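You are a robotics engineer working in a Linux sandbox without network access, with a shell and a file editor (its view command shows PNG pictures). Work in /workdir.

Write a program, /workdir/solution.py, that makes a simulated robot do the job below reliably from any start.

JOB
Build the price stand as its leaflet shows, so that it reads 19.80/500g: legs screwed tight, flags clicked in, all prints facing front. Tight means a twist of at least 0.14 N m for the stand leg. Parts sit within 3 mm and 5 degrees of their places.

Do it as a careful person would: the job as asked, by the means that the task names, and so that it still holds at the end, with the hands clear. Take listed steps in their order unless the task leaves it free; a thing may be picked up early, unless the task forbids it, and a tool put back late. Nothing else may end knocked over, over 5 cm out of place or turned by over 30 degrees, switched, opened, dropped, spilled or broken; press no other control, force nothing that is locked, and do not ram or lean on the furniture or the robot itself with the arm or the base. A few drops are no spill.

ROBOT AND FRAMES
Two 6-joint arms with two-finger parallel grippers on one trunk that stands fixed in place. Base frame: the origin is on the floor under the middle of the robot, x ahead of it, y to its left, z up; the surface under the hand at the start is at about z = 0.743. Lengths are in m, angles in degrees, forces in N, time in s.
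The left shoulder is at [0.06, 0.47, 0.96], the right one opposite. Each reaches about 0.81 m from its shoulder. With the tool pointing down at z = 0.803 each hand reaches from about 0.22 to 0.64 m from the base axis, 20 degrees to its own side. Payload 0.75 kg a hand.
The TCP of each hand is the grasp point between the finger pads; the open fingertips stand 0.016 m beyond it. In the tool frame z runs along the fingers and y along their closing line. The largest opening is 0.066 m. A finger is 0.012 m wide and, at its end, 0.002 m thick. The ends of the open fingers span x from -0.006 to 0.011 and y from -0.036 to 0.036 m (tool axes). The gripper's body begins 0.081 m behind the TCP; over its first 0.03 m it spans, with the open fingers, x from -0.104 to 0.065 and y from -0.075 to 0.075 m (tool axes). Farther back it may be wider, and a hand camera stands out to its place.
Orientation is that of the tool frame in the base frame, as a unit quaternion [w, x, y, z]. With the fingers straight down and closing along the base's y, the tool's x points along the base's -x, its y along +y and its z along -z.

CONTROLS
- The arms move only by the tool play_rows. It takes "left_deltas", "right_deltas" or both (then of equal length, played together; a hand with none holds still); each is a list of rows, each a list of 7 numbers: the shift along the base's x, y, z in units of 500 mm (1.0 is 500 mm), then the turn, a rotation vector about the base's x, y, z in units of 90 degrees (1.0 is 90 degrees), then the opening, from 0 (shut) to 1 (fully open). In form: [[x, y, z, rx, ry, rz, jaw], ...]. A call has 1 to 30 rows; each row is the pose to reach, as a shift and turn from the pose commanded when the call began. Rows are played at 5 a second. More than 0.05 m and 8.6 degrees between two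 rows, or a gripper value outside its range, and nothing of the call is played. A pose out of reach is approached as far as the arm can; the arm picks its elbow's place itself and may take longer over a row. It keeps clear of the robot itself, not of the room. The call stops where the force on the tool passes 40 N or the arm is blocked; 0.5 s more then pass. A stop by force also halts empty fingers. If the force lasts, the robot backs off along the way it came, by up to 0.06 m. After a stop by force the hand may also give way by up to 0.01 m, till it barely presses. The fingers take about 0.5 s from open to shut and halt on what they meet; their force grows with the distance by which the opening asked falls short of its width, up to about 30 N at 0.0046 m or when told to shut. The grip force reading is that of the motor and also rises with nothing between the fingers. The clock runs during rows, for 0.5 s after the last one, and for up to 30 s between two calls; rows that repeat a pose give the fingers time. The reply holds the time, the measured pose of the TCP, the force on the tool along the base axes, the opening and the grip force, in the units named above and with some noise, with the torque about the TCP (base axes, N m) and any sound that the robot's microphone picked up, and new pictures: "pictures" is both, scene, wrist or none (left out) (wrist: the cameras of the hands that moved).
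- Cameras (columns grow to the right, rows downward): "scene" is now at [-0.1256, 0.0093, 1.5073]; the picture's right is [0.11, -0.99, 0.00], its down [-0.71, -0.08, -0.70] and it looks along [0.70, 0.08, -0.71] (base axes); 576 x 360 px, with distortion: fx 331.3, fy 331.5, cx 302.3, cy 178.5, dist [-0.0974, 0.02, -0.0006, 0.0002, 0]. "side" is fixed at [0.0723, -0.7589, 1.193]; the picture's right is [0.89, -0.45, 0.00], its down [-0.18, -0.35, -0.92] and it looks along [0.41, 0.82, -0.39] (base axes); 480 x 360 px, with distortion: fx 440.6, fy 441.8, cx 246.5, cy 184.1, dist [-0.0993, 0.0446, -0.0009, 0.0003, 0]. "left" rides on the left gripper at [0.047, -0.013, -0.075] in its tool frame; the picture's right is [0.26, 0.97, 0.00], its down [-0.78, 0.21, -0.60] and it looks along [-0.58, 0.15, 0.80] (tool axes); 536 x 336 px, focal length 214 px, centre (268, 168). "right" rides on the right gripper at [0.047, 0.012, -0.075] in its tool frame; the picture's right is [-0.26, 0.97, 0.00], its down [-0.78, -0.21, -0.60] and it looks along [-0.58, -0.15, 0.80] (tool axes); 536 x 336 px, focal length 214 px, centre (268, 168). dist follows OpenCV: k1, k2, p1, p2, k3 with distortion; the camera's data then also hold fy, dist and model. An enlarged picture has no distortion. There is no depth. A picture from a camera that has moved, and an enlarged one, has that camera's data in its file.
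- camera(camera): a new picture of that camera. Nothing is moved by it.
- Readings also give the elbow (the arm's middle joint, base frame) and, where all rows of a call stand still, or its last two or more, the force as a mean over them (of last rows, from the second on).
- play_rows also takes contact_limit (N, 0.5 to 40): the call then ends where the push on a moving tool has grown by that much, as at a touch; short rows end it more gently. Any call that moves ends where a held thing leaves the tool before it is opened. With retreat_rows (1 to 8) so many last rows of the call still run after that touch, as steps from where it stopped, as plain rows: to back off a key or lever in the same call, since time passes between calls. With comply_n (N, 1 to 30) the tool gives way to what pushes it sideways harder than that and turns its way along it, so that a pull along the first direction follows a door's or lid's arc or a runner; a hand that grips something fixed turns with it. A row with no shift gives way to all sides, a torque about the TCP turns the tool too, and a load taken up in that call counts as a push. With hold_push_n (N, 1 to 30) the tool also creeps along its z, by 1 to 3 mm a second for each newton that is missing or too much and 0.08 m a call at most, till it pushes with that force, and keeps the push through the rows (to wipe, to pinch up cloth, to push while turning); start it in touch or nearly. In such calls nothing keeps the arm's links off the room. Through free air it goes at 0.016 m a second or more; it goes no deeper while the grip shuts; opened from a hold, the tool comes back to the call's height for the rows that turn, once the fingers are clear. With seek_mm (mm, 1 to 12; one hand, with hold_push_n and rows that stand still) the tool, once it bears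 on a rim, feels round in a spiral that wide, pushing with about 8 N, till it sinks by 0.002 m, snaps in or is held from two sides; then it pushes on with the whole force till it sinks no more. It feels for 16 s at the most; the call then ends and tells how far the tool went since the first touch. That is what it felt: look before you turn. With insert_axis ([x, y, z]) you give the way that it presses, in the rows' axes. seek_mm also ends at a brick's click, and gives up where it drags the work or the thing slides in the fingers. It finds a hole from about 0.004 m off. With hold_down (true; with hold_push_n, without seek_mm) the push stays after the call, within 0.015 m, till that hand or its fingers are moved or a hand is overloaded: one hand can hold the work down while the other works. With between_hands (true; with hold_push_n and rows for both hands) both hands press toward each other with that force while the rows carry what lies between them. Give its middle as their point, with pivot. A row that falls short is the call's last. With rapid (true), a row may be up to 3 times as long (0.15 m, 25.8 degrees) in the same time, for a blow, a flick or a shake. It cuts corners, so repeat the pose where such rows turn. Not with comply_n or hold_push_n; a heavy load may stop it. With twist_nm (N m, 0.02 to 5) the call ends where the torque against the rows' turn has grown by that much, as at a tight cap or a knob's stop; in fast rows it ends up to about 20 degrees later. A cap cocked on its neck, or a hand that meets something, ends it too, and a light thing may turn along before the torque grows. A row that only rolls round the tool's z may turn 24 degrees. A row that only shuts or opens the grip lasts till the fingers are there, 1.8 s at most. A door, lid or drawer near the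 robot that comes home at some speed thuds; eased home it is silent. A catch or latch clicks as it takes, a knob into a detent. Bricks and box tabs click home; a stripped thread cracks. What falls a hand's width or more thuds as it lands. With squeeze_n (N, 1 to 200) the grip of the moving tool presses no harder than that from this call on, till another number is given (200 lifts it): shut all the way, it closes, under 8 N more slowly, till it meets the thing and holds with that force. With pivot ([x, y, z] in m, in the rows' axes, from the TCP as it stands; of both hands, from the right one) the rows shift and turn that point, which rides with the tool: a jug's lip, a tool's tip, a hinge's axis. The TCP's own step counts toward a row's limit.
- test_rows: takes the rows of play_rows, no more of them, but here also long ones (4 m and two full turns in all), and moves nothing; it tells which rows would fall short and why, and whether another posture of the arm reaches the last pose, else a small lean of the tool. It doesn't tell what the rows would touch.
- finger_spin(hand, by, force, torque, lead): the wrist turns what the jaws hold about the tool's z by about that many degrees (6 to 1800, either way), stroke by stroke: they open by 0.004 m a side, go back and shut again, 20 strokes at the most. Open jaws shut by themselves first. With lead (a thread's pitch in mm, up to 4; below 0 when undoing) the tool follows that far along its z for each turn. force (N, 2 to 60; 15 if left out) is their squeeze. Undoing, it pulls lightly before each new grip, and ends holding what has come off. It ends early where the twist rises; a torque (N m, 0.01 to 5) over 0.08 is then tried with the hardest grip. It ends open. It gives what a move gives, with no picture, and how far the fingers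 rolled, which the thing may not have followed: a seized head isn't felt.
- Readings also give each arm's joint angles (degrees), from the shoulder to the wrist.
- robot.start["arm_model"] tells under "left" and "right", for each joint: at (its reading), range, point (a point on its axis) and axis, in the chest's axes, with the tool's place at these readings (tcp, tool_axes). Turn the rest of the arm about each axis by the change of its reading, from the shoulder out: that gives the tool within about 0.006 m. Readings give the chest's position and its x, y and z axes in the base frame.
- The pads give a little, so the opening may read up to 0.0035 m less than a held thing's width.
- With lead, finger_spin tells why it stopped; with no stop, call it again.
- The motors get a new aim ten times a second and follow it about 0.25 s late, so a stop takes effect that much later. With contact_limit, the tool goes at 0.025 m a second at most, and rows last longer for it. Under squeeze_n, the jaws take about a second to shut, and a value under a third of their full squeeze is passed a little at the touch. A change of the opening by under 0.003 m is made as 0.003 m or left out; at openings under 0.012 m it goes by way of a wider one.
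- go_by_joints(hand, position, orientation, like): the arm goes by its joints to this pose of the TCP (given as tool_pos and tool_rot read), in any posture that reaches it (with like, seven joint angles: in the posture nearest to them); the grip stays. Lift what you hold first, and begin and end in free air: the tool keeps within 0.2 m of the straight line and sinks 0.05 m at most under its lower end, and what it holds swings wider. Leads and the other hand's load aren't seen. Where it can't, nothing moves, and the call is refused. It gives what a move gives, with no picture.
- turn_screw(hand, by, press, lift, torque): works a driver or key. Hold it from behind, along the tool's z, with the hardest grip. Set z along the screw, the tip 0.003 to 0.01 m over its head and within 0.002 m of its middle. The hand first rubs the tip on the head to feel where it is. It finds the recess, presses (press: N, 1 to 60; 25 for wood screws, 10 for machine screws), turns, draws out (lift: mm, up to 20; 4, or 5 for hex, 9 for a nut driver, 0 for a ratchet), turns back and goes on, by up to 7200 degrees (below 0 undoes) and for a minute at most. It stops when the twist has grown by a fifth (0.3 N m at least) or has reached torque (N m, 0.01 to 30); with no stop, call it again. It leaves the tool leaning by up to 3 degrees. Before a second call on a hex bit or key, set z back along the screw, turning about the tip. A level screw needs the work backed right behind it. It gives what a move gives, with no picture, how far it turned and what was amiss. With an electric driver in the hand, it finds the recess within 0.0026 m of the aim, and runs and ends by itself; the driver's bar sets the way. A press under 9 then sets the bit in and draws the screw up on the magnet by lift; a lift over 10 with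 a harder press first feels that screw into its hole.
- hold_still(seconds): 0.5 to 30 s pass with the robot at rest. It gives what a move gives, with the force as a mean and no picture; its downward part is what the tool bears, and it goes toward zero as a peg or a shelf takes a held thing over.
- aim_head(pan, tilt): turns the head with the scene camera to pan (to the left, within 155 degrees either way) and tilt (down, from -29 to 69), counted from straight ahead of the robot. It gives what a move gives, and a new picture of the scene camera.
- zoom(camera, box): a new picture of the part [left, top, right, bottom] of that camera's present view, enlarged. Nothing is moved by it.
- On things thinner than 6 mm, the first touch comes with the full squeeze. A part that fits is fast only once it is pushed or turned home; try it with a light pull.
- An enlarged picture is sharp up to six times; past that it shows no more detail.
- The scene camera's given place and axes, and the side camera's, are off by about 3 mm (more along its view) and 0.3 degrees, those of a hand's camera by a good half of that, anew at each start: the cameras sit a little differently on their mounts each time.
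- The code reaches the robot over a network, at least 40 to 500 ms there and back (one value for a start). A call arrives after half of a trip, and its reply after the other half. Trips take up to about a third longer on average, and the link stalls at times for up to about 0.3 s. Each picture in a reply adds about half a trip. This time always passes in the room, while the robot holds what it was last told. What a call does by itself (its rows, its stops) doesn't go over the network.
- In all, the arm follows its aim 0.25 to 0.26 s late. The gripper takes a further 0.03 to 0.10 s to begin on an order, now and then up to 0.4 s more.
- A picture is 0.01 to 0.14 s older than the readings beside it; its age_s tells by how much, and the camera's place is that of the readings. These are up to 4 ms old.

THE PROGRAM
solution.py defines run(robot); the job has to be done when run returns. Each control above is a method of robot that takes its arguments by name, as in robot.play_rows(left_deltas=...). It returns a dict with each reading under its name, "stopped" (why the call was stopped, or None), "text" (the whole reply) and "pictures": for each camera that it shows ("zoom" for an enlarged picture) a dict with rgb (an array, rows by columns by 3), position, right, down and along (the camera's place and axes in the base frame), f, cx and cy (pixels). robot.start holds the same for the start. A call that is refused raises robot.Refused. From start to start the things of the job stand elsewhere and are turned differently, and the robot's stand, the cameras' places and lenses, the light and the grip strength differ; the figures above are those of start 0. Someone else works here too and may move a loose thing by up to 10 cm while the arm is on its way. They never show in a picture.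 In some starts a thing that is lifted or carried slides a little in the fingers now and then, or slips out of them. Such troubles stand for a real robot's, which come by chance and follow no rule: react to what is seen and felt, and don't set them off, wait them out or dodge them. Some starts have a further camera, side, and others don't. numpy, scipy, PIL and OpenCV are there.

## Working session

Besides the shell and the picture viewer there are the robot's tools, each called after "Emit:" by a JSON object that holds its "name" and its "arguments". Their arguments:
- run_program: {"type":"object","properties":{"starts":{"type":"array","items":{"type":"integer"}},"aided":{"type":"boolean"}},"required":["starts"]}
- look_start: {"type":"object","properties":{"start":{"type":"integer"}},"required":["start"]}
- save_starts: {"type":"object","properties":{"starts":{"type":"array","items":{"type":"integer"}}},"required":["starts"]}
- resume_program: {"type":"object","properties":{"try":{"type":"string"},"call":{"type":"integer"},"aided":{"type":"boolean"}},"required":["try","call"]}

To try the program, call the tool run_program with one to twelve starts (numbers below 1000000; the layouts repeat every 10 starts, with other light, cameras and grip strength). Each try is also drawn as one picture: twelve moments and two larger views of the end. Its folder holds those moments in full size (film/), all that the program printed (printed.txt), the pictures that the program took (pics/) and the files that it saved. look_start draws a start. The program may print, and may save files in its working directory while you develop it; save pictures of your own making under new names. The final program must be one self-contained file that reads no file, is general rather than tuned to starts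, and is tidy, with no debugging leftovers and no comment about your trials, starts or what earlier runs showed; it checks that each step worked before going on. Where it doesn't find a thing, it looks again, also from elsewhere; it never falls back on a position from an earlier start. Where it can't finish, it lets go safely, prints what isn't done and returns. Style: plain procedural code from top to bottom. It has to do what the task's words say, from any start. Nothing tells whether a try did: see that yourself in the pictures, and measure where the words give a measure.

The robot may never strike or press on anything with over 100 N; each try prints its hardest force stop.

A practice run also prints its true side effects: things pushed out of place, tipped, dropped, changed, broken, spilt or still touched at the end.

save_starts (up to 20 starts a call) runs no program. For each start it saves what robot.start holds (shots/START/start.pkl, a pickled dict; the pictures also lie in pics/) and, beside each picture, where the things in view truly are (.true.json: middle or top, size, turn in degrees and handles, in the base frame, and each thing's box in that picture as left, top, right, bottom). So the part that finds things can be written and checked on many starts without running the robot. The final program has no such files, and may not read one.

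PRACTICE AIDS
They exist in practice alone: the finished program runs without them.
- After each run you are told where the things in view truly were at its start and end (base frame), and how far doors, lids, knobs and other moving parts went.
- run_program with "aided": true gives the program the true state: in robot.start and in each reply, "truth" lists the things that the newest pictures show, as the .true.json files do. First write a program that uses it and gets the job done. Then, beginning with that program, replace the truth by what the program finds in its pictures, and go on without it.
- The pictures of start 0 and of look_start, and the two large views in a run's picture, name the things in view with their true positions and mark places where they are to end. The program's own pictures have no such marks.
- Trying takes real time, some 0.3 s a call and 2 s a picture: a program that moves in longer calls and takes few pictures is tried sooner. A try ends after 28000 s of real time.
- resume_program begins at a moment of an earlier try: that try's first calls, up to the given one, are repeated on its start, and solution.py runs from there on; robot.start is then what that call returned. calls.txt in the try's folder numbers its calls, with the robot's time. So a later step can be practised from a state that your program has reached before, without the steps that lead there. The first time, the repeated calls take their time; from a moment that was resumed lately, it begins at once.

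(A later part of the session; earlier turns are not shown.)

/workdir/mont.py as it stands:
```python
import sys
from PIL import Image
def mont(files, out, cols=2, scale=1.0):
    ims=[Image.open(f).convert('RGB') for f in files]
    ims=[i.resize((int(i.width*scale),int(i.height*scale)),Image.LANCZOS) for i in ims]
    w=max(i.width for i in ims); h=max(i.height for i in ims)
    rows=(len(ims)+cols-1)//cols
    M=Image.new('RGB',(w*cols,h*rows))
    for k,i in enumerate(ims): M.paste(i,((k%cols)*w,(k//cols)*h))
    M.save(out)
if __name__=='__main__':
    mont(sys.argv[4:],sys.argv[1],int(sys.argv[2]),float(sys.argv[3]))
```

Emit:
{"name": "run_program", "arguments": {"starts": [0]}}

```text
start 0: the program ran to its end; ended at 97 s after 79 calls; force stops 0; side effects: none; picture: runs/003_start0/film.png
truly, at the start (base frame, m): tile rail middle [0.535, -0.01, 0.768], turned -90.0 degrees; yuan tile middle [0.656, -0.183, 0.748], turned -71.0 degrees; number one tile middle [0.309, -0.016, 0.779], turned 177.0 degrees; number nine tile middle [0.382, -0.298, 0.771], turned -136.0 degrees; point tile middle [0.571, -0.235, 0.78], turned -90.0 degrees; number eight tile middle [0.599, 0.136, 0.779], turned -174.0 degrees; number zero tile middle [0.625, -0.064, 0.771], turned -108.0 degrees; weight tile middle [0.455, 0.215, 0.78], turned -90.0 degrees; red name card middle [0.595, -0.01, 0.814], turned -90.0 degrees; stand leg middle [0.354, 0.127, 0.762], turned -173.0 degrees; stand leg middle [0.355, -0.165, 0.782], turned -90.0 degrees; orange star flag middle [0.33, 0.05, 0.832], turned -90.0 degrees; green round flag middle [0.33, -0.07, 0.831], turned -90.0 degrees; number five tile middle [0.339, -0.235, 0.78], turned -90.0 degrees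; number three tile middle [0.397, 0.215, 0.78], turned -90.0 degrees; stand foot middle [0.43, -0.01, 0.763], turned -90.0 degrees
truly, at the end (base frame, m): tile rail middle [0.535, -0.01, 0.768], turned -90.0 degrees; yuan tile middle [0.656, -0.183, 0.748], turned -71.0 degrees; number one tile middle [0.309, -0.016, 0.779], turned 177.0 degrees; number nine tile middle [0.382, -0.298, 0.771], turned -136.0 degrees; point tile middle [0.571, -0.235, 0.78], turned -90.0 degrees; number eight tile middle [0.599, 0.136, 0.779], turned -174.0 degrees; number zero tile middle [0.625, -0.064, 0.771], turned -108.0 degrees; weight tile middle [0.455, 0.215, 0.78], turned -90.0 degrees; red name card middle [0.595, -0.01, 0.814], turned -90.0 degrees; stand leg middle [0.354, 0.127, 0.762], turned -173.0 degrees; stand leg middle [0.355, -0.165, 0.782], turned -90.0 degrees; orange star flag middle [0.33, 0.05, 0.832], turned -90.0 degrees; green round flag middle [0.33, -0.07, 0.831], turned -90.0 degrees; number five tile middle [0.339, -0.235, 0.78], turned -90.0 degrees; stand foot middle [0.43, -0.01, 0.763], turned -90.0 degrees; parts board middle [0.455, -0.01, 0.756], turned -90.0 degrees
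, 0.9489] [-0.008, 0.001, 1.0, -0.007] [8.1, 6.6, 2.1] [-0.15, 0.19, 0.02] [40.7, 25.6, 0.0, 75.2, 0.0, 80.4, 40.7] None
ax2 -1 69.6 [0.4192, -0.161, 0.9477] [-0.007, 0.001, 1.0, -0.006] [7.0, 5.7, 2.3] [-0.17, 0.19, 0.04] [40.7, 25.6, 0.0, 75.5, 0.0, 80.0, 40.7] None
ax2 -1 70.6 [0.419, -0.161, 0.9455] [-0.006, 0.001, 1.0, -0.006] [6.1, 5.3, 3.2] [-0.14, 0.21, -0.01] [40.7, 25.6, 0.0, 75.9, 0.0, 79.6, 40.7] None
ax2 -1 71.6 [0.4192, -0.1608, 0.9447] [-0.005, 0.001, 1.0, -0.005] [4.9, 3.9, 3.3] [-0.14, 0.18, 0.04] [40.7, 25.6, 0.0, 76.1, 0.0, 79.3, 40.7] None
ax2 -1 72.6 [0.4192, -0.1608, 0.9437] [-0.005, 0.001, 1.0, -0.004] [5.1, 2.9, 3.1] [-0.18, 0.21, 0.03] [40.7, 25.6, 0.0, 76.3, 0.0, 79.0, 40.7] None
ax2 -1 73.7 [0.4191, -0.1606, 0.9426] [-0.004, 0.0, 1.0, -0.004] [2.9, 2.9, 3.8] [-0.17, 0.24, 0.0] [40.7, 25.6, 0.0, 76.5, 0.0, 78.7, 40.7] None
ax2 -1 74.7 [0.419, -0.1609, 0.9402] [-0.004, 0.001, 1.0, -0.004] [4.0, 3.7, 3.4] [-0.17, 0.19, 0.05] [40.7, 25.6, 0.0, 77.0, 0.0, 78.2, 40.7] None
ax2 -1 75.8 [0.4192, -0.1606, 0.9399] [-0.004, 0.0, 1.0, -0.003] [3.4, 1.5, 4.6] [-0.16, 0.17, 0.0] [40.7, 25.6, 0.0, 77.0, 0.0, 78.1, 40.7] None
ax2 -1 76.9 [0.4195, -0.1603, 0.9392] [-0.003, 0.0, 1.0, -0.003] [1.4, 1.5, 3.7] [-0.15, 0.19, -0.01] [40.7, 25.6, 0.0, 77.1, 0.0, 77.8, 40.7] None
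ax2 +1 78.0 [0.4194, -0.1604, 0.9389] [-0.003, 0.0, 1.0, -0.003] [-2.6, -3.5, 0.4] [0.15, -0.16, 0.01] [40.7, 25.6, 0.0, 77.1, 0.0, 77.7, 40.7] None
ax2 +1 79.0 [0.4186, -0.161, 0.9387] [-0.004, 0.0, 1.0, -0.004] [-5.8, -5.1, -1.3] [0.16, -0.16, -0.01] [40.8, 25.6, 0.0, 77.1, 0.0, 78.0, 40.7] None
ax2 +1 80.1 [0.4178, -0.1617, 0.939] [-0.007, 0.0, 1.0, -0.006] [-5.9, -5.0, -1.9] [0.15, -0.15, 0.0] [40.8, 25.6, 0.0, 77.1, 0.0, 78.4, 40.7] None
ax2 +1 81.1 [0.4173, -0.1622, 0.9399] [-0.009, 0.0, 1.0, -0.008] [-6.2, -6.0, -3.6] [0.18, -0.21, 0.03] [40.7, 25.6, 0.0, 76.9, 0.0, 78.8, 40.8] None
dither 85.1 [0.4178, -0.1611, 0.9411] [-0.008, 0.0, 1.0, -0.007] [-1.8, -1.3, -0.6] [-0.01, 0.01, -0.01] [40.8, 25.7, 0.0, 76.6, 0.0, 78.9, 40.8] None
dither 89.2 [0.4187, -0.1616, 0.9401] [-0.008, 0.001, 1.0, -0.008] [0.2, -0.5, -1.7] [0.01, -0.02, 0.02] [40.7, 25.8, 0.0, 76.5, 0.0, 79.0, 40.7] None
dither 93.2 [0.4175, -0.162, 0.9395] [-0.009, 0.001, 1.0, -0.009] [0.4, 0.4, -0.2] [-0.16, 0.15, 0.01] [40.7, 25.9, 0.0, 76.6, 0.0, 79.1, 40.8] None
dither 97.2 [0.4171, -0.1621, 0.9376] [-0.01, 0.001, 1.0, -0.01] [-1.3, -1.2, -3.1] [0.05, -0.15, 0.0] [40.8, 25.9, 0.0, 76.9, 0.0, 78.8, 40.8] None
```

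```bash
cd /workdir; ls runs runs/*/ | tail -12
```

```text
pics
printed.txt
solution.py

runs/003_start0/:
calls.txt
film
film.png
log.pkl
pics
printed.txt
solution.py
```

```bash
cd /workdir; head -c 9000 runs/003_start0/printed.txt | cut -c1-200
```

```text
/workdir/runs/003_start0 ['Refused', 'start']
s 2.7 [0.3672, -0.1975, 1.0378] [-0.006, -0.004, 1.0, -0.004] [0.1, -0.2, -0.8] [0.04, 0.08, -0.03] [41.5, 10.6, 0.0, 80.6, 0.1, 89.7, 41.0] None
clock: 4.0
left_tool_pos: [0.2959, 0.3221, 1.0103]
left_tool_rot: [-0.008, 0.002, 1.0, 0.004]
left_wrist_force: [7.9, -4.9, 1.0]
left_moment: [0.11, -0.05, -0.02]
left_gripper_width: 0.0659
left_grasp_force: 0.0
left_joint angles: [32.1, -13.6, 0.0, 114.3, 0.0, 80.4, 31.8]
left_elbow: [0.0489, 0.4771, 1.2661]
right_tool_pos: [0.4148, -0.1622, 0.9435]
right_tool_rot: [-0.009, -0.001, 1.0, -0.007]
right_wrist_force: [-9.6, -8.7, -1.4]
right_moment: [-0.08, 0.21, 0.0]
right_gripper_width: 0.0659
right_grasp_force: 0.0
right_joint angles: [40.9, 25.1, 0.0, 77.1, 0.1, 79.2, 40.8]
right_elbow: [0.1972, -0.3511, 1.2071]
chest position: [-0.0001, 0.0001, 0.96]
chest axes: [[1.0, 0.0, 0.0], [0.0, 1.0, 0.0], [0.0, 0.0, 1.0]]
head pan, tilt: [6.5, 45.5]
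gbj 4.0 [0.4148, -0.1622, 0.9435] [-0.009, -0.001, 1.0, -0.007] [-9.6, -8.7, -1.4] [-0.08, 0.21, 0.0] [40.9, 25.1, 0.0, 77.1, 0.1, 79.2, 40.8] None
hold 6.9 [0.4159, -0.1615, 0.9433] [-0.008, -0.001, 1.0, -0.006] [-8.4, -6.6, -0.2] [-0.04, 0.23, -0.03] [40.9, 25.2, 0.0, 77.0, 0.1, 79.0, 40.8] None
ax0 +1 7.9 [0.4168, -0.1614, 0.9429] [-0.007, 0.0, 1.0, -0.006] [-10.8, -7.8, -2.1] [0.08, 0.06, -0.03] [40.8, 25.4, 0.0, 76.7, 0.1, 79.0, 40.8] None
ax0 +1 8.9 [0.4198, -0.1607, 0.9428] [-0.006, 0.001, 1.0, -0.005] [-10.5, -9.3, -3.1] [0.21, -0.12, -0.06] [40.7, 25.8, 0.0, 76.1, 0.1, 79.1, 40.7] None
ax0 +1 9.9 [0.4221, -0.1612, 0.9431] [-0.006, 0.001, 1.0, -0.004] [-11.3, -9.7, -2.3] [0.2, -0.13, -0.02] [40.4, 26.0, 0.0, 75.7, 0.1, 79.2, 40.5] None
ax0 +1 10.9 [0.4236, -0.1606, 0.9428] [-0.006, 0.001, 1.0, -0.005] [-11.2, -8.4, -3.7] [0.21, -0.17, -0.02] [40.4, 26.4, 0.0, 75.1, 0.1, 79.5, 40.4] None
ax0 +1 12.0 [0.4264, -0.1613, 0.9422] [-0.006, 0.001, 1.0, -0.005] [-9.8, -8.4, -2.6] [0.21, -0.12, -0.07] [40.1, 26.7, 0.0, 74.6, 0.1, 79.6, 40.2] None
ax0 +1 13.0 [0.4282, -0.1608, 0.9429] [-0.006, 0.001, 1.0, -0.005] [-11.0, -8.4, -0.8] [0.21, -0.15, -0.05] [40.0, 27.1, 0.0, 74.0, 0.1, 79.9, 40.0] None
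ax0 +1 14.0 [0.4295, -0.1606, 0.9428] [-0.006, 0.001, 1.0, -0.005] [-11.4, -8.4, -2.4] [0.24, -0.16, -0.05] [39.9, 27.3, 0.0, 73.6, 0.0, 80.1, 40.0] None
ax0 +1 15.0 [0.432, -0.161, 0.9423] [-0.006, 0.001, 1.0, -0.005] [-11.1, -8.5, -2.5] [0.22, -0.16, -0.01] [39.7, 27.7, 0.0, 73.0, 0.0, 80.3, 39.7] None
ax0 -1 16.1 [0.4321, -0.161, 0.9424] [-0.006, 0.001, 1.0, -0.005] [-2.5, -0.5, -0.3] [0.07, -0.02, -0.02] [39.7, 27.7, 0.0, 73.0, 0.0, 80.3, 39.7] None
ax0 -1 17.2 [0.4316, -0.1614, 0.9408] [-0.007, 0.001, 1.0, -0.006] [7.4, 5.9, 3.2] [-0.11, 0.26, 0.01] [39.7, 27.7, 0.0, 73.3, 0.0, 80.1, 39.7] None
ax0 -1 18.2 [0.4298, -0.161, 0.9393] [-0.009, 0.001, 1.0, -0.007] [8.8, 7.0, 2.5] [-0.11, 0.24, 0.04] [39.8, 27.7, 0.0, 73.6, 0.0, 80.0, 39.9] None
ax0 -1 19.2 [0.4284, -0.1622, 0.9368] [-0.01, 0.001, 1.0, -0.009] [11.1, 9.5, 1.2] [-0.14, 0.24, 0.0] [39.9, 27.7, 0.0, 74.1, 0.0, 79.9, 39.9] None
ax0 -1 20.2 [0.4263, -0.1617, 0.9343] [-0.012, 0.001, 1.0, -0.011] [12.4, 10.0, 0.5] [-0.1, 0.2, 0.01] [40.1, 27.7, 0.0, 74.7, 0.0, 79.6, 40.1] None
ax0 -1 21.2 [0.4243, -0.1618, 0.9339] [-0.013, 0.001, 1.0, -0.011] [13.7, 11.1, 0.1] [-0.11, 0.22, -0.03] [40.2, 27.5, 0.0, 75.1, 0.0, 79.5, 40.3] None
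ax0 -1 22.3 [0.422, -0.1615, 0.9336] [-0.013, 0.001, 1.0, -0.011] [13.6, 10.2, 0.0] [-0.13, 0.22, 0.03] [40.4, 27.2, 0.0, 75.6, 0.0, 79.2, 40.5] None
ax0 -1 23.3 [0.4197, -0.1614, 0.9336] [-0.013, 0.001, 1.0, -0.011] [14.2, 11.1, 0.7] [-0.14, 0.18, 0.03] [40.6, 26.9, 0.0, 76.2, 0.0, 79.0, 40.6] None
ax0 -1 24.4 [0.4174, -0.1615, 0.9335] [-0.013, 0.001, 1.0, -0.011] [13.5, 11.3, 0.0] [-0.11, 0.21, 0.01] [40.8, 26.5, 0.0, 76.8, 0.0, 78.8, 40.8] None
ax0 -1 25.4 [0.4163, -0.1616, 0.9343] [-0.012, 0.001, 1.0, -0.011] [12.2, 10.8, -1.1] [-0.03, 0.08, 0.02] [40.9, 26.2, 0.0, 77.0, 0.0, 78.7, 40.9] None
ax0 -1 26.4 [0.4145, -0.1625, 0.9348] [-0.013, 0.001, 1.0, -0.011] [13.4, 10.7, -0.5] [-0.13, 0.23, 0.01] [40.9, 25.8, 0.0, 77.6, 0.0, 78.6, 41.0] None
ax0 -1 27.4 [0.412, -0.162, 0.9343] [-0.013, 0.001, 1.0, -0.011] [12.4, 10.3, 0.8] [-0.1, 0.17, 0.03] [41.2, 25.5, 0.0, 78.2, 0.0, 78.3, 41.2] None
ax0 +1 28.4 [0.4116, -0.1617, 0.9344] [-0.012, 0.001, 1.0, -0.011] [6.2, 5.7, -1.4] [-0.07, 0.15, -0.02] [41.2, 25.5, 0.0, 78.2, 0.0, 78.3, 41.2] None
ax0 +1 29.4 [0.4119, -0.162, 0.9346] [-0.012, 0.001, 1.0, -0.011] [-3.3, -1.1, -4.3] [0.17, -0.11, -0.03] [41.2, 25.5, 0.0, 78.2, 0.0, 78.3, 41.2] None
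ax0 +1 30.4 [0.4144, -0.1622, 0.9385] [-0.01, 0.001, 1.0, -0.009] [-5.4, -3.1, -4.4] [0.21, -0.19, -0.02] [41.0, 25.4, 0.0, 77.5, 0.0, 78.7, 41.0] None
ax0 +1 31.4 [0.416, -0.1619, 0.9404] [-0.009, 0.001, 1.0, -0.008] [-7.4, -6.4, -2.9] [0.14, -0.18, -0.06] [40.9, 25.4, 0.0, 77.1, 0.0, 78.8, 40.9] None
ax1 +1 32.5 [0.4169, -0.1612, 0.9419] [-0.007, 0.001, 1.0, -0.006] [-9.8, -8.9, -3.8] [0.16, -0.17, 0.02] [40.9, 25.5, 0.0, 76.8, 0.0, 78.9, 40.9] None
ax1 +1 33.5 [0.4176, -0.1599, 0.9427] [-0.006, 0.001, 1.0, -0.005] [-10.2, -9.1, -3.5] [0.22, -0.14, 0.01] [40.9, 25.6, 0.0, 76.4, 0.0, 79.0, 41.0] None
ax1 +1 34.5 [0.4178, -0.1577, 0.9429] [-0.006, 0.001, 1.0, -0.005] [-10.5, -9.1, -2.0] [0.18, -0.16, -0.01] [41.1, 25.9, 0.0, 75.9, 0.0, 79.1, 41.1] None
ax1 +1 35.6 [0.4183, -0.1556, 0.943] [-0.005, 0.001, 1.0, -0.005] [-10.7, -9.6, -2.4] [0.18, -0.18, 0.0] [41.3, 26.2, 0.0, 75.4, 0.0, 79.3, 41.3] None
ax1 +1 36.6 [0.4183, -0.1536, 0.9426] [-0.006, 0.001, 1.0, -0.005] [-9.7, -9.7, -3.2] [0.22, -0.16, 0.02] [41.4, 26.6, 0.0, 74.9, 0.0, 79.5, 41.5] None
ax1 +1 37.7 [0.4185, -0.1511, 0.9427] [-0.006, 0.001, 1.0, -0.005] [-10.8, -9.1, -2.3] [0.2, -0.18, 0.04] [41.7, 26.9, 0.0, 74.3, 0.0, 79.8, 41.7] None
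ax1 +1 38.7 [0.4176, -0.1487, 0.9424] [-0.006, 0.001, 1.0, -0.005] [-11.2, -9.5, -3.0] [0.2, -0.17, 0.04] [41.9, 27.1, 0.0, 74.0, 0.0, 79.8, 42.0] None
ax1 +1 39.7 [0.4179, -0.1478, 0.942] [-0.006, 0.001, 1.0, -0.005] [-10.9, -10.3, -2.6] [0.2, -0.19, 0.02] [42.0, 27.3, 0.0, 73.7, 0.0, 79.9, 42.1] None
ax1 -1 40.8 [0.4178, -0.1478, 0.9421] [-0.006, 0.001, 1.0, -0.005] [-5.6, -6.3, -1.0] [0.18, -0.11, -0.01] [42.0, 27.3, 0.0, 73.6, 0.0, 80.0, 42.1] None
ax1 -1 41.8 [0.4179, -0.1477, 0.9421] [-0.006, 0.001, 1.0, -0.005] [1.8, 1.5, 1.0] [-0.04, 0.05, -0.04] [42.0, 27.3, 0.0, 73.6, 0.0, 80.0, 42.1] None
ax1 -1 42.8 [0.4185, -0.149, 0.9412] [-0.007, 0.001, 1.0, -0.007] [6.0, 6.2, 2.1] [-0.17, 0.16, -0.04] [41.8, 27.4, 0.0, 73.8, 0.0, 80.0, 41.9] None
ax1 -1 43.8 [0.4183, -0.1519, 0.938] [-0.01, 0.001, 1.0, -0.009] [9.1, 9.1, 2.1] [-0.16, 0.18, 0.0] [41.6, 27.3, 0.0, 74.5, 0.0, 79.7, 41.7] None
ax1 -1 44.9 [0.4183, -0.1537, 0.936] [-0.01, 0.001, 1.0, -0.01] [10.9, 9.7, 1.4] [-0.18, 0.19, -0.03] [41.4, 27.3, 0.0, 74.9, 0.0, 79.5, 41.5] None
ax1 -1 45.9 [0.4181, -0.156, 0.9337] [-0.012, 0.001, 1.0, -0.011] [12.3, 10.9, 0.1] [-0.13, 0.18, 0.0] [41.2, 27.3, 0.0, 75.4, 0.0, 79.3, 41.3] None
ax1 -1 46.9 [0.4184, -0.158, 0.9335] [-0.013, 0.001, 1.0, -0.011] [12.6, 12.5, 0.2] [-0.13, 0.23, -0.01] [41.1, 27.1, 0.0, 75.8, 0.0, 79.2, 41.1] None
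ax1 -1 47.9 [0.418, -0.1602, 0.9333] [-0.013, 0.001, 1.0, -0.011] [13.1, 12.3, -0.1] [-0.15, 0.21, -0.01] [40.9, 26.8, 0.0, 76.3, 0.0, 78.9, 40.9] None
ax1 -1 48.9 [0.4186, -0.1621, 0.9329] [-0.013, 0.001, 1.0, -0.012] [13.0, 11.1, 0.0] [-0.15, 0.19, -0.02] [40.7, 26.7, 0.0, 76.6, 0.0, 78.8, 40.7] None
ax1 -1 50.0 [0.4181, -0.1637, 0.9339] [-0.013, 0.001, 1.0, -0.011] [13.0, 11.1, 0.7] [-0.12, 0.19, -0.02] [40.5, 26.3, 0.0, 77.0, 0.0, 78.7, 40.6] None
ax1 -1 51.0 [0.4177, -0.1647, 0.9342] [-0.013, 0.001, 1.0, -0.011] [13.3, 11.3, 0.7] [-0.14, 0.18, -0.04] [40.5, 26.1, 0.0, 77.3, 0.0, 78.6, 40.5] None
ax1 -1 52.0 [0.4175, -0.1669, 0.9349] [-0.013, 0.001, 1.0, -0.011] [13.5, 11.0, 0.0] [-0.11, 0.21, -0.03] [40.3, 25.8, 0.0, 77.7, 0.0, 78.5, 40.3] None
ax1 +1 53.0 [0.4174, -0.1671, 0.935] [-0.013, 0.001, 1.0, -0.011] [6.2, 5.8, -0.9] [-0.09, 0.16, 0.03] [40.3, 25.7, 0.0, 77.8, 0.0, 78.5, 40.3] None
ax1 +1 54.1 [0.4175, -0.167, 0.9352] [-0.012, 0.001, 1.0, -0.011] [0.9, 0.0, -3.5] [0.02, -0.04, -0.01] [40.3, 25.7, 0.0, 77.8, 0.0, 78.5, 40.3] None
ax1 +1 55.1 [0.4171, -0.1652, 0.9366] [-0.011, 0.001, 1.0, -0.011] [-3.9, -4.2, -3.9] [0.2, -0.21, -0.01] [40.5, 25.7, 0.0, 77.5, 0.0, 78.6, 40.5] None
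ax1 +1 56.1 [0.4179, -0.1631, 0.9389] [-0.009, 0.001, 1.0, -0.008] [-6.7, -6.1, -4.2] [0.17, -0.18, 0.02] [40.6, 25.7, 0.0, 77.0, 0.0, 78.7, 40.6] None
ax2 +1 57.1 [0.418, -0.1632, 0.9402] [-0.01, 0.001, 1.0, -0.009] [-6.6, -7.2, -3.6] [0.15, -0.17, 0.02] [40.6, 25.7, 0.0, 76.8, 0.0, 79.0, 40.6] None
ax2 +1 58.2 [0.4181, -0.1628, 0.9414] [-0.01, 0.001, 1.0, -0.009] [-5.5, -5.5, -4.9] [0.16, -0.21, 0.02] [40.6, 25.7, 0.0, 76.5, 0.0, 79.3, 40.6] None
ax2 +1 59.3 [0.4173, -0.1632, 0.9417] [-0.011, 0.001, 1.0, -0.01] [-5.2, -4.3, -5.3] [0.16, -0.19, 0.0] [40.7, 25.7, 0.0, 76.5, 0.0, 79.6, 40.7] None
ax2 +1 60.3 [0.4174, -0.1632, 0.9441] [-0.011, 
```

```bash
cd /workdir; cat > kin.py <<'E'
import numpy as np
from scipy.spatial.transform import Rotation as Rot
def q2R(q): return Rot.from_quat([q[1],q[2],q[3],q[0]]).as_matrix()
def R2q(R):
    q=Rot.from_matrix(R).as_quat(); return [float(q[3]),float(q[0]),float(q[1]),float(q[2])]
def rv(v): return Rot.from_rotvec(v).as_matrix()
def lg(R): return Rot.from_matrix(R).as_rotvec()
def Rx(a): c,s=np.cos(a),np.sin(a); return np.array([[1,0,0],[0,c,-s],[0,s,c]])
def Ry(a): c,s=np.cos(a),np.sin(a); return np.array([[c,0,s],[0,1,0],[-s,0,c]])
def Rz(a): c,s=np.cos(a),np.sin(a); return np.array([[c,-s,0],[s,c,0],[0,0,1]])
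D=np.pi/180
SH={'left':np.array([0.06,0.47,0.96]),'right':np.array([0.06,-0.47,0.96])}
SG={'left':-1,'right':1}
LT=0.1998
def fk(h,q,full=False):
    s=SG[h]
    R1=Rz(s*q[0]); p=SH[h]
    R2=R1@Ry(q[1]); e=p+R2@[0.06,0,0.3]
    R3=R2@Ry(q[2]); w=e+R3@[0,0,0.3]
    R4=R3@Rz(s*q[3]); R5=R4@Ry(q[4]); R6=R5@Rz(s*q[5])
    t=w+R6[:,2]*LT
    if not full: return t,R6
    ax=[s*R1[:,2],R2[:,1],R3[:,1],s*R4[:,2],R5[:,1],s*R6[:,2]]
    pt=[p,p,e,w,w,w]
    J=np.array([np.r_[np.cross(a,t-o),a] for a,o in zip(ax,pt)]).T
    return t,R6,J,e,w
def jq(r,h): return np.radians(np.array(r[h+'_joint angles'])[[0,1,3,4,5,6]])
E
python3 - <<'E'
from kin import *
import pickle
np.set_printoptions(precision=4,suppress=True,linewidth=200)
for s in range(6):
    d=pickle.load(open(f'shots/{s}/start.pkl','rb'))
    for h in ('left','right'):
        q=np.radians(np.array(d['arm_model'][h]['at'])[[0,1,3,4,5,6]])
        t,R,J,e,w=fk(h,q,True)
        print(h,(t-d[h+'_tool_pos'])*1000,lg(R@q2R(d[h+'_tool_rot']).T)/D,(e-d[h+'_elbow'])*1000, (t-[0,0,.96]-d['arm_model'][h]['tcp'])*1000, d['chest position'])
    print(np.array(d['arm_model']['left']['axis'])[[0,1,3,4,5,6]].T-fk('left',np.radians(np.array(d['arm_model']['left']['at'])[[0,1,3,4,5,6]]),True)[2][3:]) if s==0 else 0
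    print(np.array(d['arm_model']['right']['axis'])[[0,1,3,4,5,6]].T-J[3:]) if s==0 else 0
E
```

```text
left [ 0.2366 -0.4012 -0.056 ] [-0.0375  0.0767  0.0068] [ 0.4974 -0.3935 -0.2388] [ 0.1366 -0.3012 -0.256 ] [-0.0001, 0.0001, 0.96]
right [ 0.3471 -0.0958 -0.0334] [-0.0445  0.082  -0.0101] [ 0.5522  0.7636 -0.3764] [ 0.2471  0.3042 -0.1334] [-0.0001, 0.0001, 0.96]
[[ 0.      0.      0.     -0.     -0.     -0.    ]
 [ 0.     -0.0001 -0.0001 -0.     -0.      0.0001]
 [ 0.      0.      0.     -0.0001 -0.     -0.    ]]
[[ 0.     -0.     -0.     -0.     -0.     -0.0001]
 [ 0.     -0.0001 -0.0001  0.0001 -0.     -0.0001]
 [ 0.      0.      0.     -0.0001  0.     -0.    ]]
left [-0.0875 -0.2416 -0.2878] [ 0.004   0.134  -0.0058] [-0.1844 -0.5537 -0.3855] [ 0.1125 -0.3416 -0.2878] [-0.0, 0.0, 0.9598]
right [ 0.0526  0.4997 -0.0153] [0.0323 0.0834 0.008 ] [-0.1598  0.6241 -0.3053] [ 0.1526  0.3997 -0.1153] [-0.0, 0.0, 0.9598]
left [ 0.098  -0.2894 -0.1685] [0.0593 0.0694 0.0121] [ 0.358  -1.0514 -0.3043] [ 0.098  -0.3894 -0.1685] [-0.0001, -0.0002, 0.96]
right [ 0.1876  0.2901 -0.1176] [ 0.0436  0.1049 -0.0155] [ 0.6733 -0.1257  0.021 ] [ 0.1876  0.2901 -0.1176] [-0.0001, -0.0002, 0.96]
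left [ 0.104  -0.4145 -0.2913] [ 0.0493  0.0599 -0.0198] [ 0.3071 -0.2194  0.0331] [ 0.104  -0.3145 -0.1913] [-0.0, 0.0, 0.9601]
right [ 0.2353  0.2331 -0.1497] [ 0.0115  0.016  -0.0484] [-0.287  -0.2339 -0.3383] [ 0.3353  0.2331 -0.0497] [-0.0, 0.0, 0.9601]
left [ 0.3067 -0.2656  0.0599] [ 0.0902  0.0832 -0.0683] [ 0.3841 -0.1161 -0.5296] [ 0.3067 -0.2656 -0.0401] [-0.0, -0.0, 0.9601]
right [ 0.1469  0.2842 -0.3594] [0.0378 0.0406 0.0503] [0.5895 0.5358 0.1617] [ 0.1469  0.3842 -0.1594] [-0.0, -0.0, 0.9601]
left [ 0.1039 -0.3384 -0.3342] [-0.0639  0.0753 -0.0271] [-0.0182 -0.4561 -0.3695] [ 0.1039 -0.3384 -0.3342] [0.0001, 0.0, 0.96]
right [0.4    0.3759 0.0174] [ 0.0236  0.1124 -0.0151] [0.0931 0.0515 0.1412] [0.3    0.2759 0.0174] [0.0001, 0.0, 0.96]
```

```bash
cd /workdir; sed -i 's/R2@\[0.06,0,0.3\]/R2@[0.05955,0,0.3]/; s/^LT=0.1998/LT=0.1997/' kin.py; cat >> kin.py <<'E'
def ikn(h,p,R,q,n=20):
    q=np.array(q,float)
    for _ in range(n):
        t,Rc,J,_,_=fk(h,q,True)
        e=np.r_[p-t,lg(R@Rc.T)]
        q+=np.linalg.solve(J.T@J+1e-8*np.eye(6),J.T@e)
        if np.abs(e).max()<1e-7: break
    return q
def qread(r,h):
    q=jq(r,h); t,R,J,_,_=fk(h,q,True)
    e=np.r_[np.array(r[h+'_tool_pos'])-t,lg(q2R(r[h+'_tool_rot'])@R.T)]
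    W=np.diag([1/0.00012]*3+[1/0.0007]*3)
    A=np.vstack([W@J,np.eye(6)/0.0006])
    return q+np.linalg.lstsq(A,np.r_[W@e,np.zeros(6)],rcond=None)[0]
E
python3 - <<'E'
from kin import *
import pickle
np.set_printoptions(precision=2,suppress=True,linewidth=200)
L=pickle.load(open('runs/003_start0/log.pkl','rb'))
p=np.array([0.42,-0.16,0.95]);R=q2R([0,0,1,0])
X=[];Y=[]
for tag,r in L[1:]:
    if tag.startswith('ax'):
        p[int(tag[2])]+=0.002*int(tag[4:])
    q=qread(r,'right'); qc=ikn('right',p,R,q)
    J=fk('right',q,True)[2]
    tau=J.T@np.r_[r['right_wrist_force'],r['right_moment']]
    X.append((qc-q));Y.append(tau)
    print(tag,(qc-q)/D,tau)
X=np.array(X);Y=np.array(Y)
for j in range(6):
    c=np.polyfit(X[:,j],Y[:,j],1); print(j,c, np.std(Y[:,j]-np.polyval(c,X[:,j])), 'zero at',-c[1]/c[0]/D)
E
```

```text
gbj [-0.18 -0.13 -1.06 -0.09 -0.15 -0.06] [-0.13  1.08  4.02  0.02  2.79 -0.  ]
hold [-0.16 -0.23 -0.94 -0.08  0.04 -0.05] [0.21 0.47 3.06 0.22 2.33 0.03]
ax0 +1 [-0.25 -0.12 -1.2  -0.07  0.21 -0.23] [0.52 1.21 4.09 0.33 2.63 0.03]
ax0 +1 [-0.24 -0.21 -1.06 -0.06  0.33 -0.31] [-0.16  1.48  4.34  0.05  2.56  0.06]
ax0 +1 [-0.15 -0.11 -1.17 -0.1   0.42 -0.24] [-0.04  1.12  4.32  0.06  2.74  0.02]
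ax0 +1 [-0.26 -0.19 -1.09 -0.07  0.33 -0.32] [0.39 1.74 4.43 0.22 2.51 0.02]
ax0 +1 [-0.14 -0.22 -1.13 -0.06  0.43 -0.24] [-0.12  1.25  3.87  0.07  2.34  0.07]
ax0 +1 [-0.18 -0.23 -1.02 -0.07  0.32 -0.23] [0.26 0.37 3.54 0.2  2.51 0.05]
ax0 +1 [-0.27 -0.14 -1.15 -0.01  0.35 -0.36] [0.37 1.12 4.05 0.26 2.54 0.05]
ax0 +1 [-0.2  -0.22 -1.11 -0.02  0.36 -0.24] [0.26 1.19 4.03 0.18 2.52 0.01]
ax0 -1 [-0.04 -0.54 -0.57 -0.01  0.15 -0.09] [0.57 0.12 0.6  0.28 0.39 0.02]
ax0 -1 [ 0.11 -0.88 -0.34 -0.01  0.13  0.06] [-0.08 -1.46 -3.09  0.04 -1.61 -0.01]
ax0 -1 [ 0.11 -1.19 -0.12 -0.04  0.01  0.03] [-0.09 -1.18 -3.38  0.01 -1.98 -0.04]
ax0 -1 [ 0.23 -1.5  -0.1   0.01 -0.05  0.17] [ 0.08 -0.64 -3.88  0.08 -2.64 -0.  ]
ax0 -1 [ 0.18 -1.8  -0.13  0.02  0.04  0.12] [-0.15 -0.43 -4.13 -0.02 -2.96 -0.01]
ax0 -1 [ 0.2  -1.9  -0.04 -0.01 -0.05  0.11] [-0.21 -0.27 -4.46 -0.01 -3.28  0.03]
ax0 -1 [ 0.15 -1.92 -0.08 -0.01  0.02  0.06] [-0.47 -0.2  -4.26 -0.17 -3.13 -0.03]
ax0 -1 [ 0.13 -1.9  -0.14 -0.03  0.04  0.08] [-0.36 -0.58 -4.78 -0.16 -3.36 -0.03]
ax0 -1 [ 0.1  -1.84 -0.25 -0.02  0.08  0.05] [-0.12 -0.23 -4.49 -0.   -3.28 -0.01]
ax0 -1 [ 0.17 -1.88 -0.02  0.01 -0.03  0.11] [ 0.11  0.18 -3.98  0.06 -3.18 -0.02]
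ax0 -1 [ 0.29 -1.79 -0.09 -0.02 -0.1   0.19] [-0.32  0.06 -4.21 -0.09 -3.16 -0.01]
ax0 -1 [ 0.19 -1.79 -0.2  -0.02  0.02  0.13] [-0.16 -0.59 -4.4  -0.05 -3.02 -0.03]
ax0 +1 [-0.02 -1.46 -0.69 -0.01  0.22 -0.05] [ 0.07  0.6  -1.72  0.09 -1.53  0.02]
ax0 +1 [-0.14 -1.15 -1.17  0.    0.39 -0.2 ] [0.6  1.9  1.9  0.32 0.42 0.03]
ax0 +1 [-0.08 -0.78 -0.99  0.    0.17 -0.15] [0.54 1.92 2.61 0.27 0.91 0.02]
ax0 +1 [-0.14 -0.49 -1.09  0.    0.22 -0.21] [-0.06  1.33  3.2   0.    1.71  0.06]
ax1 +1 [ 0.05 -0.24 -1.19 -0.01  0.31 -0.02] [-0.13  1.8   4.35 -0.06  2.39 -0.02]
ax1 +1 [ 0.18 -0.11 -1.24 -0.02  0.38  0.08] [-0.08  1.64  4.35  0.03  2.47 -0.01]
ax1 +1 [ 0.18 -0.12 -1.19 -0.02  0.4   0.13] [0.01 0.95 3.97 0.04 2.53 0.01]
ax1 +1 [ 0.18 -0.15 -1.11  0.02  0.41  0.12] [-0.08  1.13  4.18 -0.01  2.61 -0.  ]
ax1 +1 [ 0.2  -0.24 -1.06 -0.02  0.36  0.12] [-0.39  1.5   4.21 -0.11  2.46 -0.02]
ax1 +1 [ 0.16 -0.31 -0.91 -0.01  0.27  0.08] [ 0.22  1.08  4.04  0.1   2.54 -0.04]
ax1 +1 [ 0.06 -0.23 -1.1  -0.02  0.41 -0.03] [ 0.24  1.44  4.39  0.11  2.66 -0.04]
ax1 +1 [ 0.17 -0.16 -1.28 -0.01  0.49  0.06] [-0.15  1.25  4.34 -0.05  2.71 -0.02]
ax1 -1 [-0.01 -0.47 -0.74 -0.02  0.22 -0.12] [-0.46  0.43  2.24 -0.12  1.47  0.01]
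ax1 -1 [-0.19 -0.75 -0.27 -0.02  0.05 -0.29] [-0.08 -0.46 -0.83 -0.01 -0.4   0.04]
ax1 -1 [-0.2  -1.08  0.05  0.01 -0.12 -0.29] [ 0.26 -0.94 -2.6   0.11 -1.48  0.04]
ax1 -1 [-0.14 -1.3  -0.21  0.   -0.   -0.25] [ 0.37 -1.05 -3.72  0.15 -2.31 -0.  ]
ax1 -1 [-0.16 -1.56 -0.18  0.02  0.06 -0.25] [-0.   -0.76 -3.98  0.01 -2.64  0.03]
ax1 -1 [-0.14 -1.8  -0.24  0.    0.09 -0.23] [ 0.04 -0.26 -4.17  0.04 -3.06 -0.  ]
ax1 -1 [-0.13 -1.87 -0.17 -0.01  0.04 -0.21] [ 0.54 -0.3  -4.52  0.28 -3.27  0.01]
ax1 -1 [-0.13 -1.83 -0.3  -0.01  0.12 -0.2 ] [ 0.34 -0.17 -4.52  0.17 -3.33  0.01]
ax1 -1 [-0.11 -1.98 -0.14  0.03  0.06 -0.19] [-0.04 -0.22 -4.35  0.   -3.17  0.02]
ax1 -1 [-0.16 -1.87 -0.14 -0.02  0.01 -0.25] [-0.03 -0.55 -4.57  0.03 -3.18  0.02]
ax1 -1 [-0.3  -1.91 -0.01 -0.01 -0.06 -0.36] [-0.06 -0.55 -4.67  0.01 -3.25  0.04]
ax1 -1 [-0.29 -1.84 -0.01 -0.01 -0.13 -0.35] [-0.19 -0.21 -4.46 -0.01 -3.24  0.03]
ax1 +1 [-0.1  -1.51 -0.51 -0.01  0.05 -0.16] [ 0.23  0.39 -1.85  0.11 -1.52 -0.03]
ax1 +1 [ 0.08 -1.24 -0.91  0.02  0.22  0.02] [-0.28  1.58  0.77 -0.12 -0.2   0.01]
ax1 +1 [ 0.06 -0.98 -1.05  0.04  0.25 -0.  ] [-0.32  1.67  2.35 -0.11  0.82  0.01]
ax1 +1 [ 0.13 -0.74 -0.98 -0.01  0.32  0.08] [-0.11  1.92  3.37 -0.05  1.54 -0.02]
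ax2 +1 [ 0.14 -0.81 -1.02  0.    0.34  0.09] [-0.53  1.66  3.37 -0.23  1.69 -0.02]
ax2 +1 [ 0.12 -0.91 -1.   -0.01  0.4   0.08] [-0.26  2.19  3.19 -0.14  1.26 -0.02]
ax2 +1 [ 0.07 -0.96 -1.25  0.02  0.47 -0.  ] [0.06 2.37 3.05 0.02 1.07 0.  ]
ax2 +1 [ 0.08 -1.01 -1.07  0.02  0.3   0.  ] [-0.06  2.28  2.55 -0.02  0.72 -0.02]
ax2 +1 [ 0.07 -1.1  -1.09  0.02  0.4  -0.  ] [-0.33  2.23  2.74 -0.12  0.89 -0.02]
ax2 +1 [ 0.04 -1.12 -1.29 -0.02  0.43 -0.01] [ 0.02  2.15  1.93 -0.    0.25 -0.02]
ax2 +1 [ 0.04 -1.16 -1.27 -0.02  0.47 -0.01] [-0.31  1.77  1.91 -0.09  0.46  0.01]
ax2 +1 [ 0.03 -1.21 -1.16 -0.02  0.41 -0.02] [0.12 2.37 2.3  0.08 0.47 0.01]
ax2 -1 [ 0.02 -1.15 -0.81  0.    0.05 -0.02] [ 0.02  1.07 -0.04  0.03 -0.36  0.03]
ax2 -1 [ 0.03 -1.07 -0.52  0.03 -0.03 -0.02] [ 0.26 -0.52 -1.62  0.1  -0.87  0.01]
ax2 -1 [ 0.03 -1.03 -0.25 -0.01 -0.08 -0.02] [-0.01 -0.99 -2.41  0.03 -1.25  0.01]
ax2 -1 [ 0.03 -0.93 -0.27 -0.01 -0.03 -0.01] [-0.11 -0.87 -3.04 -0.05 -1.83 -0.02]
ax2 -1 [ 0.04 -0.84 -0.27 -0.01  0.04 -0.01] [-0.08 -0.95 -2.74 -0.06 -1.54 -0.04]
ax2 -1 [ 0.02 -0.78 -0.39  0.01  0.14 -0.02] [ 0.01 -1.38 -2.77  0.04 -1.35  0.01]
ax2 -1 [ 0.02 -0.69 -0.3   0.    0.11 -0.02] [-0.07 -1.43 -2.36 -0.04 -1.01 -0.04]
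ax2 -1 [ 0.03 -0.6  -0.25 -0.03  0.05 -0.01] [-0.5  -1.29 -2.13 -0.23 -0.86 -0.03]
ax2 -1 [-0.01 -0.53 -0.2   0.    0.01  0.01] [ 0.14 -1.58 -1.89  0.09 -0.51 -0.  ]
ax2 -1 [ 0.02 -0.45 -0.41 -0.    0.18 -0.02] [ 0.14 -1.46 -2.17  0.02 -0.82 -0.05]
ax2 -1 [ 0.01 -0.39 -0.16 -0.03 -0.05  0.02] [-0.51 -2.02 -2.05 -0.22 -0.47  0.  ]
ax2 -1 [-0.   -0.32 -0.03  0.   -0.12  0.02] [ 0.1  -1.56 -1.38  0.06 -0.16  0.01]
ax2 +1 [-0.   -0.41 -0.33  0.    0.28  0.02] [-0.44 -0.32  0.8  -0.18  0.63 -0.01]
ax2 +1 [-0.03 -0.5  -0.59  0.02  0.36  0.  ] [-0.05  0.55  2.21  0.    1.31  0.01]
ax2 +1 [-0.02 -0.58 -0.81  0.    0.31  0.01] [ 0.03  0.85  2.39  0.03  1.33 -0.  ]
ax2 +1 [-0.01 -0.67 -0.89  0.01  0.21 -0.04] [-0.21  1.59  3.04 -0.1   1.43 -0.03]
dither [-0.07 -0.73 -0.57  0.    0.1  -0.07] [0.08 0.34 0.77 0.04 0.45 0.01]
dither [ 0.04 -0.9  -0.46  0.03  0.06 -0.02] [-0.22  0.79  0.51 -0.11  0.01 -0.02]
dither [-0.01 -0.91 -0.58  0.03 -0.06 -0.1 ] [ 0.03  0.3   0.13 -0.02  0.1  -0.01]
dither [-0.05 -0.95 -0.88  0.04  0.22 -0.11] [-0.03  1.36  1.21 -0.07  0.19  0.  ]
0 [-48.73  -0.02] 0.23223452368854078 zero at -0.027314140096324956
1 [32.84  0.94] 1.1186154010521185 zero at -1.6432399864171015
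2 [-403.47   -4.42] 1.2138127226936024 zero at -0.6274261077724823
3 [-63.91   0.01] 0.12032849773806199 zero at 0.009149331661016072
4 [471.02  -1.5 ] 1.4689055481899693 zero at 0.1824604008207401
5 [-6.92 -0.01] 0.01982414385715573 zero at -0.046991506000740604
```

```bash
cd /workdir
cat > ex.py <<'E'
import sys; sys.path.insert(0,'/workdir')
from kin import *
import pickle
DOWN=q2R([0,0,1,0])
class X:
    def __init__(s,robot):
        s.r=robot; s.last=robot.start; s.log=[]
        s.cmd={h:[np.array(s.last[h+'_tool_pos']),q2R(s.last[h+'_tool_rot'])] for h in SH}
        s.jaw={h:1.0 for h in SH}
    def keep(s,tag,r):
        s.last=r if 'clock' in r else s.last
        d={k:v for k,v in r.items() if k!='pictures'}
        d['pics']={c:{k:v for k,v in p.items()} for c,p in r.get('pictures',{}).items()}
        d['cmd']={h:(s.cmd[h][0].copy(),s.cmd[h][1].copy()) for h in SH}
        s.log.append((tag,d)); return r
    def move(s,h,p,R=None,jaw=None,step=0.03,hold=1,tag='move',**kw):
        p0,R0=s.cmd[h]; R=R0 if R is None else R; p=np.array(p,float)
        if jaw is not None: s.jaw[h]=jaw
        w=lg(R@R0.T); n=int(max(1,np.ceil(np.linalg.norm(p-p0)/step),np.ceil(np.linalg.norm(w)/D/7)))
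        if n>28:
            s.move(h,(p+p0)/2,rv(w/2)@R0,step=step,hold=0); return s.move(h,p,R,step=step,hold=hold,tag=tag,**kw)
        rows=[list((p-p0)*min(k,n)/n/0.5)+list(w*min(k,n)/n/(np.pi/2))+[s.jaw[h]] for k in range(1,n+1+hold)]
        kw.setdefault('pictures','none')
        r=s.r.play_rows(**{h+'_deltas':[[float(v) for v in x] for x in rows]},**kw)
        s.cmd[h]=[p,R]
        if r['stopped']: print('STOP',r['stopped'])
        return s.keep(tag,r)
    def zoom(s,c,box,tag='zoom'):
        return s.keep(tag,s.r.zoom(camera=c,box=[int(b) for b in box]))['pictures']['zoom']
    def cam(s,c,tag='cam'):
        return s.keep(tag,s.r.camera(camera=c))['pictures'][c]
    def save(s): pickle.dump(s.log,open('log.pkl','wb'))
def proj(c,P):
    d=np.atleast_2d(P)-c['position']; x=d@c['right']/(d@c['along']); y=d@c['down']/(d@c['along'])
    if 'dist' in c:
        k1,k2,p1,p2,k3=c['dist']; r2=x*x+y*y; g=1+k1*r2+k2*r2*r2+k3*r2**3
        x,y=x*g+2*p1*x*y+p2*(r2+2*x*x),y*g+p1*(r2+2*y*y)+2*p2*x*y
    return np.c_[c['f']*x+c['cx'],c.get('fy',c['f'])*y+c['cy']]
def box(c,P,z):
    u,v=proj(c,P)[0]; H,W=c['rgb'].shape[:2]; w,h=W/z/2,H/z/2
    u=np.clip(u,w,W-w); v=np.clip(v,h,H-h)
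    return [round(u-w),round(v-h),round(u+w),round(v+h)]
E
cat > solution.py <<'E'
import sys; sys.path.insert(0,'/workdir')
from ex import *
def run(robot):
    x=X(robot)
    x.move('left',[0.25,0.36,1.05],DOWN); x.move('right',[0.25,-0.40,1.05],DOWN)
    sc=x.cam('scene'); sd=robot.start['pictures']['side']
    for X_ in (0.58,0.45,0.33):
        for Y_ in (0.19,-0.01,-0.21):
            x.zoom('scene',box(sc,[X_,Y_,0.78],6))
    for P in ([0.43,-0.09,0.77],[0.43,0.07,0.77],[0.535,-0.12,0.78],[0.535,0.08,0.78],[0.355,-0.165,0.78],[0.33,-0.07,0.80],[0.33,-0.07,0.87],[0.33,0.05,0.87],[0.595,-0.08,0.8]):
        x.zoom('side',box(sd,P,6))
    # the gripper from several sides
    for yaw in (0,90,-90):
        x.move('right',[0.33,-0.25,1.0],Rz(yaw*D)@DOWN,hold=2)
        x.zoom('side',box(sd,[0.33,-0.25,1.08],1.4),'grip')
        x.zoom('scene',box(sc,[0.33,-0.25,1.08],2),'grip')
    x.move('right',[0.42,-0.2,1.0],DOWN,hold=2)
    x.cam('right')
    x.move('right',[0.42,-0.2,1.0],DOWN,hold=4,jaw=0.3)
    x.cam('right')
    x.move('right',[0.42,-0.2,1.0],DOWN,hold=4,jaw=0.0)
    x.cam('right')
    x.save()
E
```

```text
(no output)
```

Emit:
{"name": "run_program", "arguments": {"starts": [0]}}

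```text
start 0: the program ran to its end; ended at 40 s after 36 calls; force stops 0; side effects: none; picture: runs/004_start0/film.png
truly, at the start (base frame, m): tile rail middle [0.535, -0.01, 0.768], turned -90.0 degrees; yuan tile middle [0.656, -0.183, 0.748], turned -71.0 degrees; number one tile middle [0.309, -0.016, 0.779], turned 177.0 degrees; number nine tile middle [0.382, -0.298, 0.771], turned -136.0 degrees; point tile middle [0.571, -0.235, 0.78], turned -90.0 degrees; number eight tile middle [0.599, 0.136, 0.779], turned -174.0 degrees; number zero tile middle [0.625, -0.064, 0.771], turned -108.0 degrees; weight tile middle [0.455, 0.215, 0.78], turned -90.0 degrees; red name card middle [0.595, -0.01, 0.814], turned -90.0 degrees; stand leg middle [0.354, 0.127, 0.762], turned -173.0 degrees; stand leg middle [0.355, -0.165, 0.782], turned -90.0 degrees; orange star flag middle [0.33, 0.05, 0.832], turned -90.0 degrees; green round flag middle [0.33, -0.07, 0.831], turned -90.0 degrees; number five tile middle [0.339, -0.235, 0.78], turned -90.0 degrees; number three tile middle [0.397, 0.215, 0.78], turned -90.0 degrees; stand foot middle [0.43, -0.01, 0.763], turned -90.0 degrees
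truly, at the end (base frame, m): tile rail middle [0.535, -0.01, 0.768], turned -90.0 degrees; yuan tile middle [0.656, -0.183, 0.748], turned -71.0 degrees; number one tile middle [0.309, -0.016, 0.779], turned 177.0 degrees; number nine tile middle [0.382, -0.298, 0.771], turned -136.0 degrees; point tile middle [0.571, -0.235, 0.78], turned -90.0 degrees; number eight tile middle [0.599, 0.136, 0.779], turned -174.0 degrees; number zero tile middle [0.625, -0.064, 0.771], turned -108.0 degrees; weight tile middle [0.455, 0.215, 0.78], turned -90.0 degrees; red name card middle [0.595, -0.01, 0.814], turned -90.0 degrees; stand leg middle [0.354, 0.127, 0.762], turned -173.0 degrees; stand leg middle [0.355, -0.165, 0.782], turned -90.0 degrees; orange star flag middle [0.33, 0.05, 0.832], turned -90.0 degrees; green round flag middle [0.33, -0.07, 0.831], turned -90.0 degrees; number five tile middle [0.339, -0.235, 0.78], turned -90.0 degrees; clear divider middle [0.39, -0.36, 0.79], turned 0.0 degrees; clear divider middle [0.39, -0.398, 0.79], turned 0.0 degrees
```

```bash
cd /workdir; P=runs/004_start0/pics; ls $P | grep png | tr '\n' ' '; python3 mont.py tmp/a.png 3 1.1 $(ls $P/*zoom.png | head -9); python3 mont.py tmp/b.png 3 1.2 $(ls $P/*zoom.png | sed -n 10,18p); python3 mont.py tmp/c.png 3 1.1 $(ls $P/*zoom.png | sed -n '19p;21p;23p') $(ls $P/*zoom.png | sed -n '20p;22p;24p') $(ls $P/*right.png | tail -3)
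```

```text
000_left.png 000_right.png 000_scene.png 000_side.png 004_scene.png 005_zoom.png 006_zoom.png 007_zoom.png 008_zoom.png 009_zoom.png 010_zoom.png 011_zoom.png 012_zoom.png 013_zoom.png 014_zoom.png 015_zoom.png 017_zoom.png 018_zoom.png 019_zoom.png 020_zoom.png 021_zoom.png 022_zoom.png 023_zoom.png 026_zoom.png 027_zoom.png 029_zoom.png 031_zoom.png 034_zoom.png 035_zoom.png 037_right.png 040_right.png 042_right.png 
```

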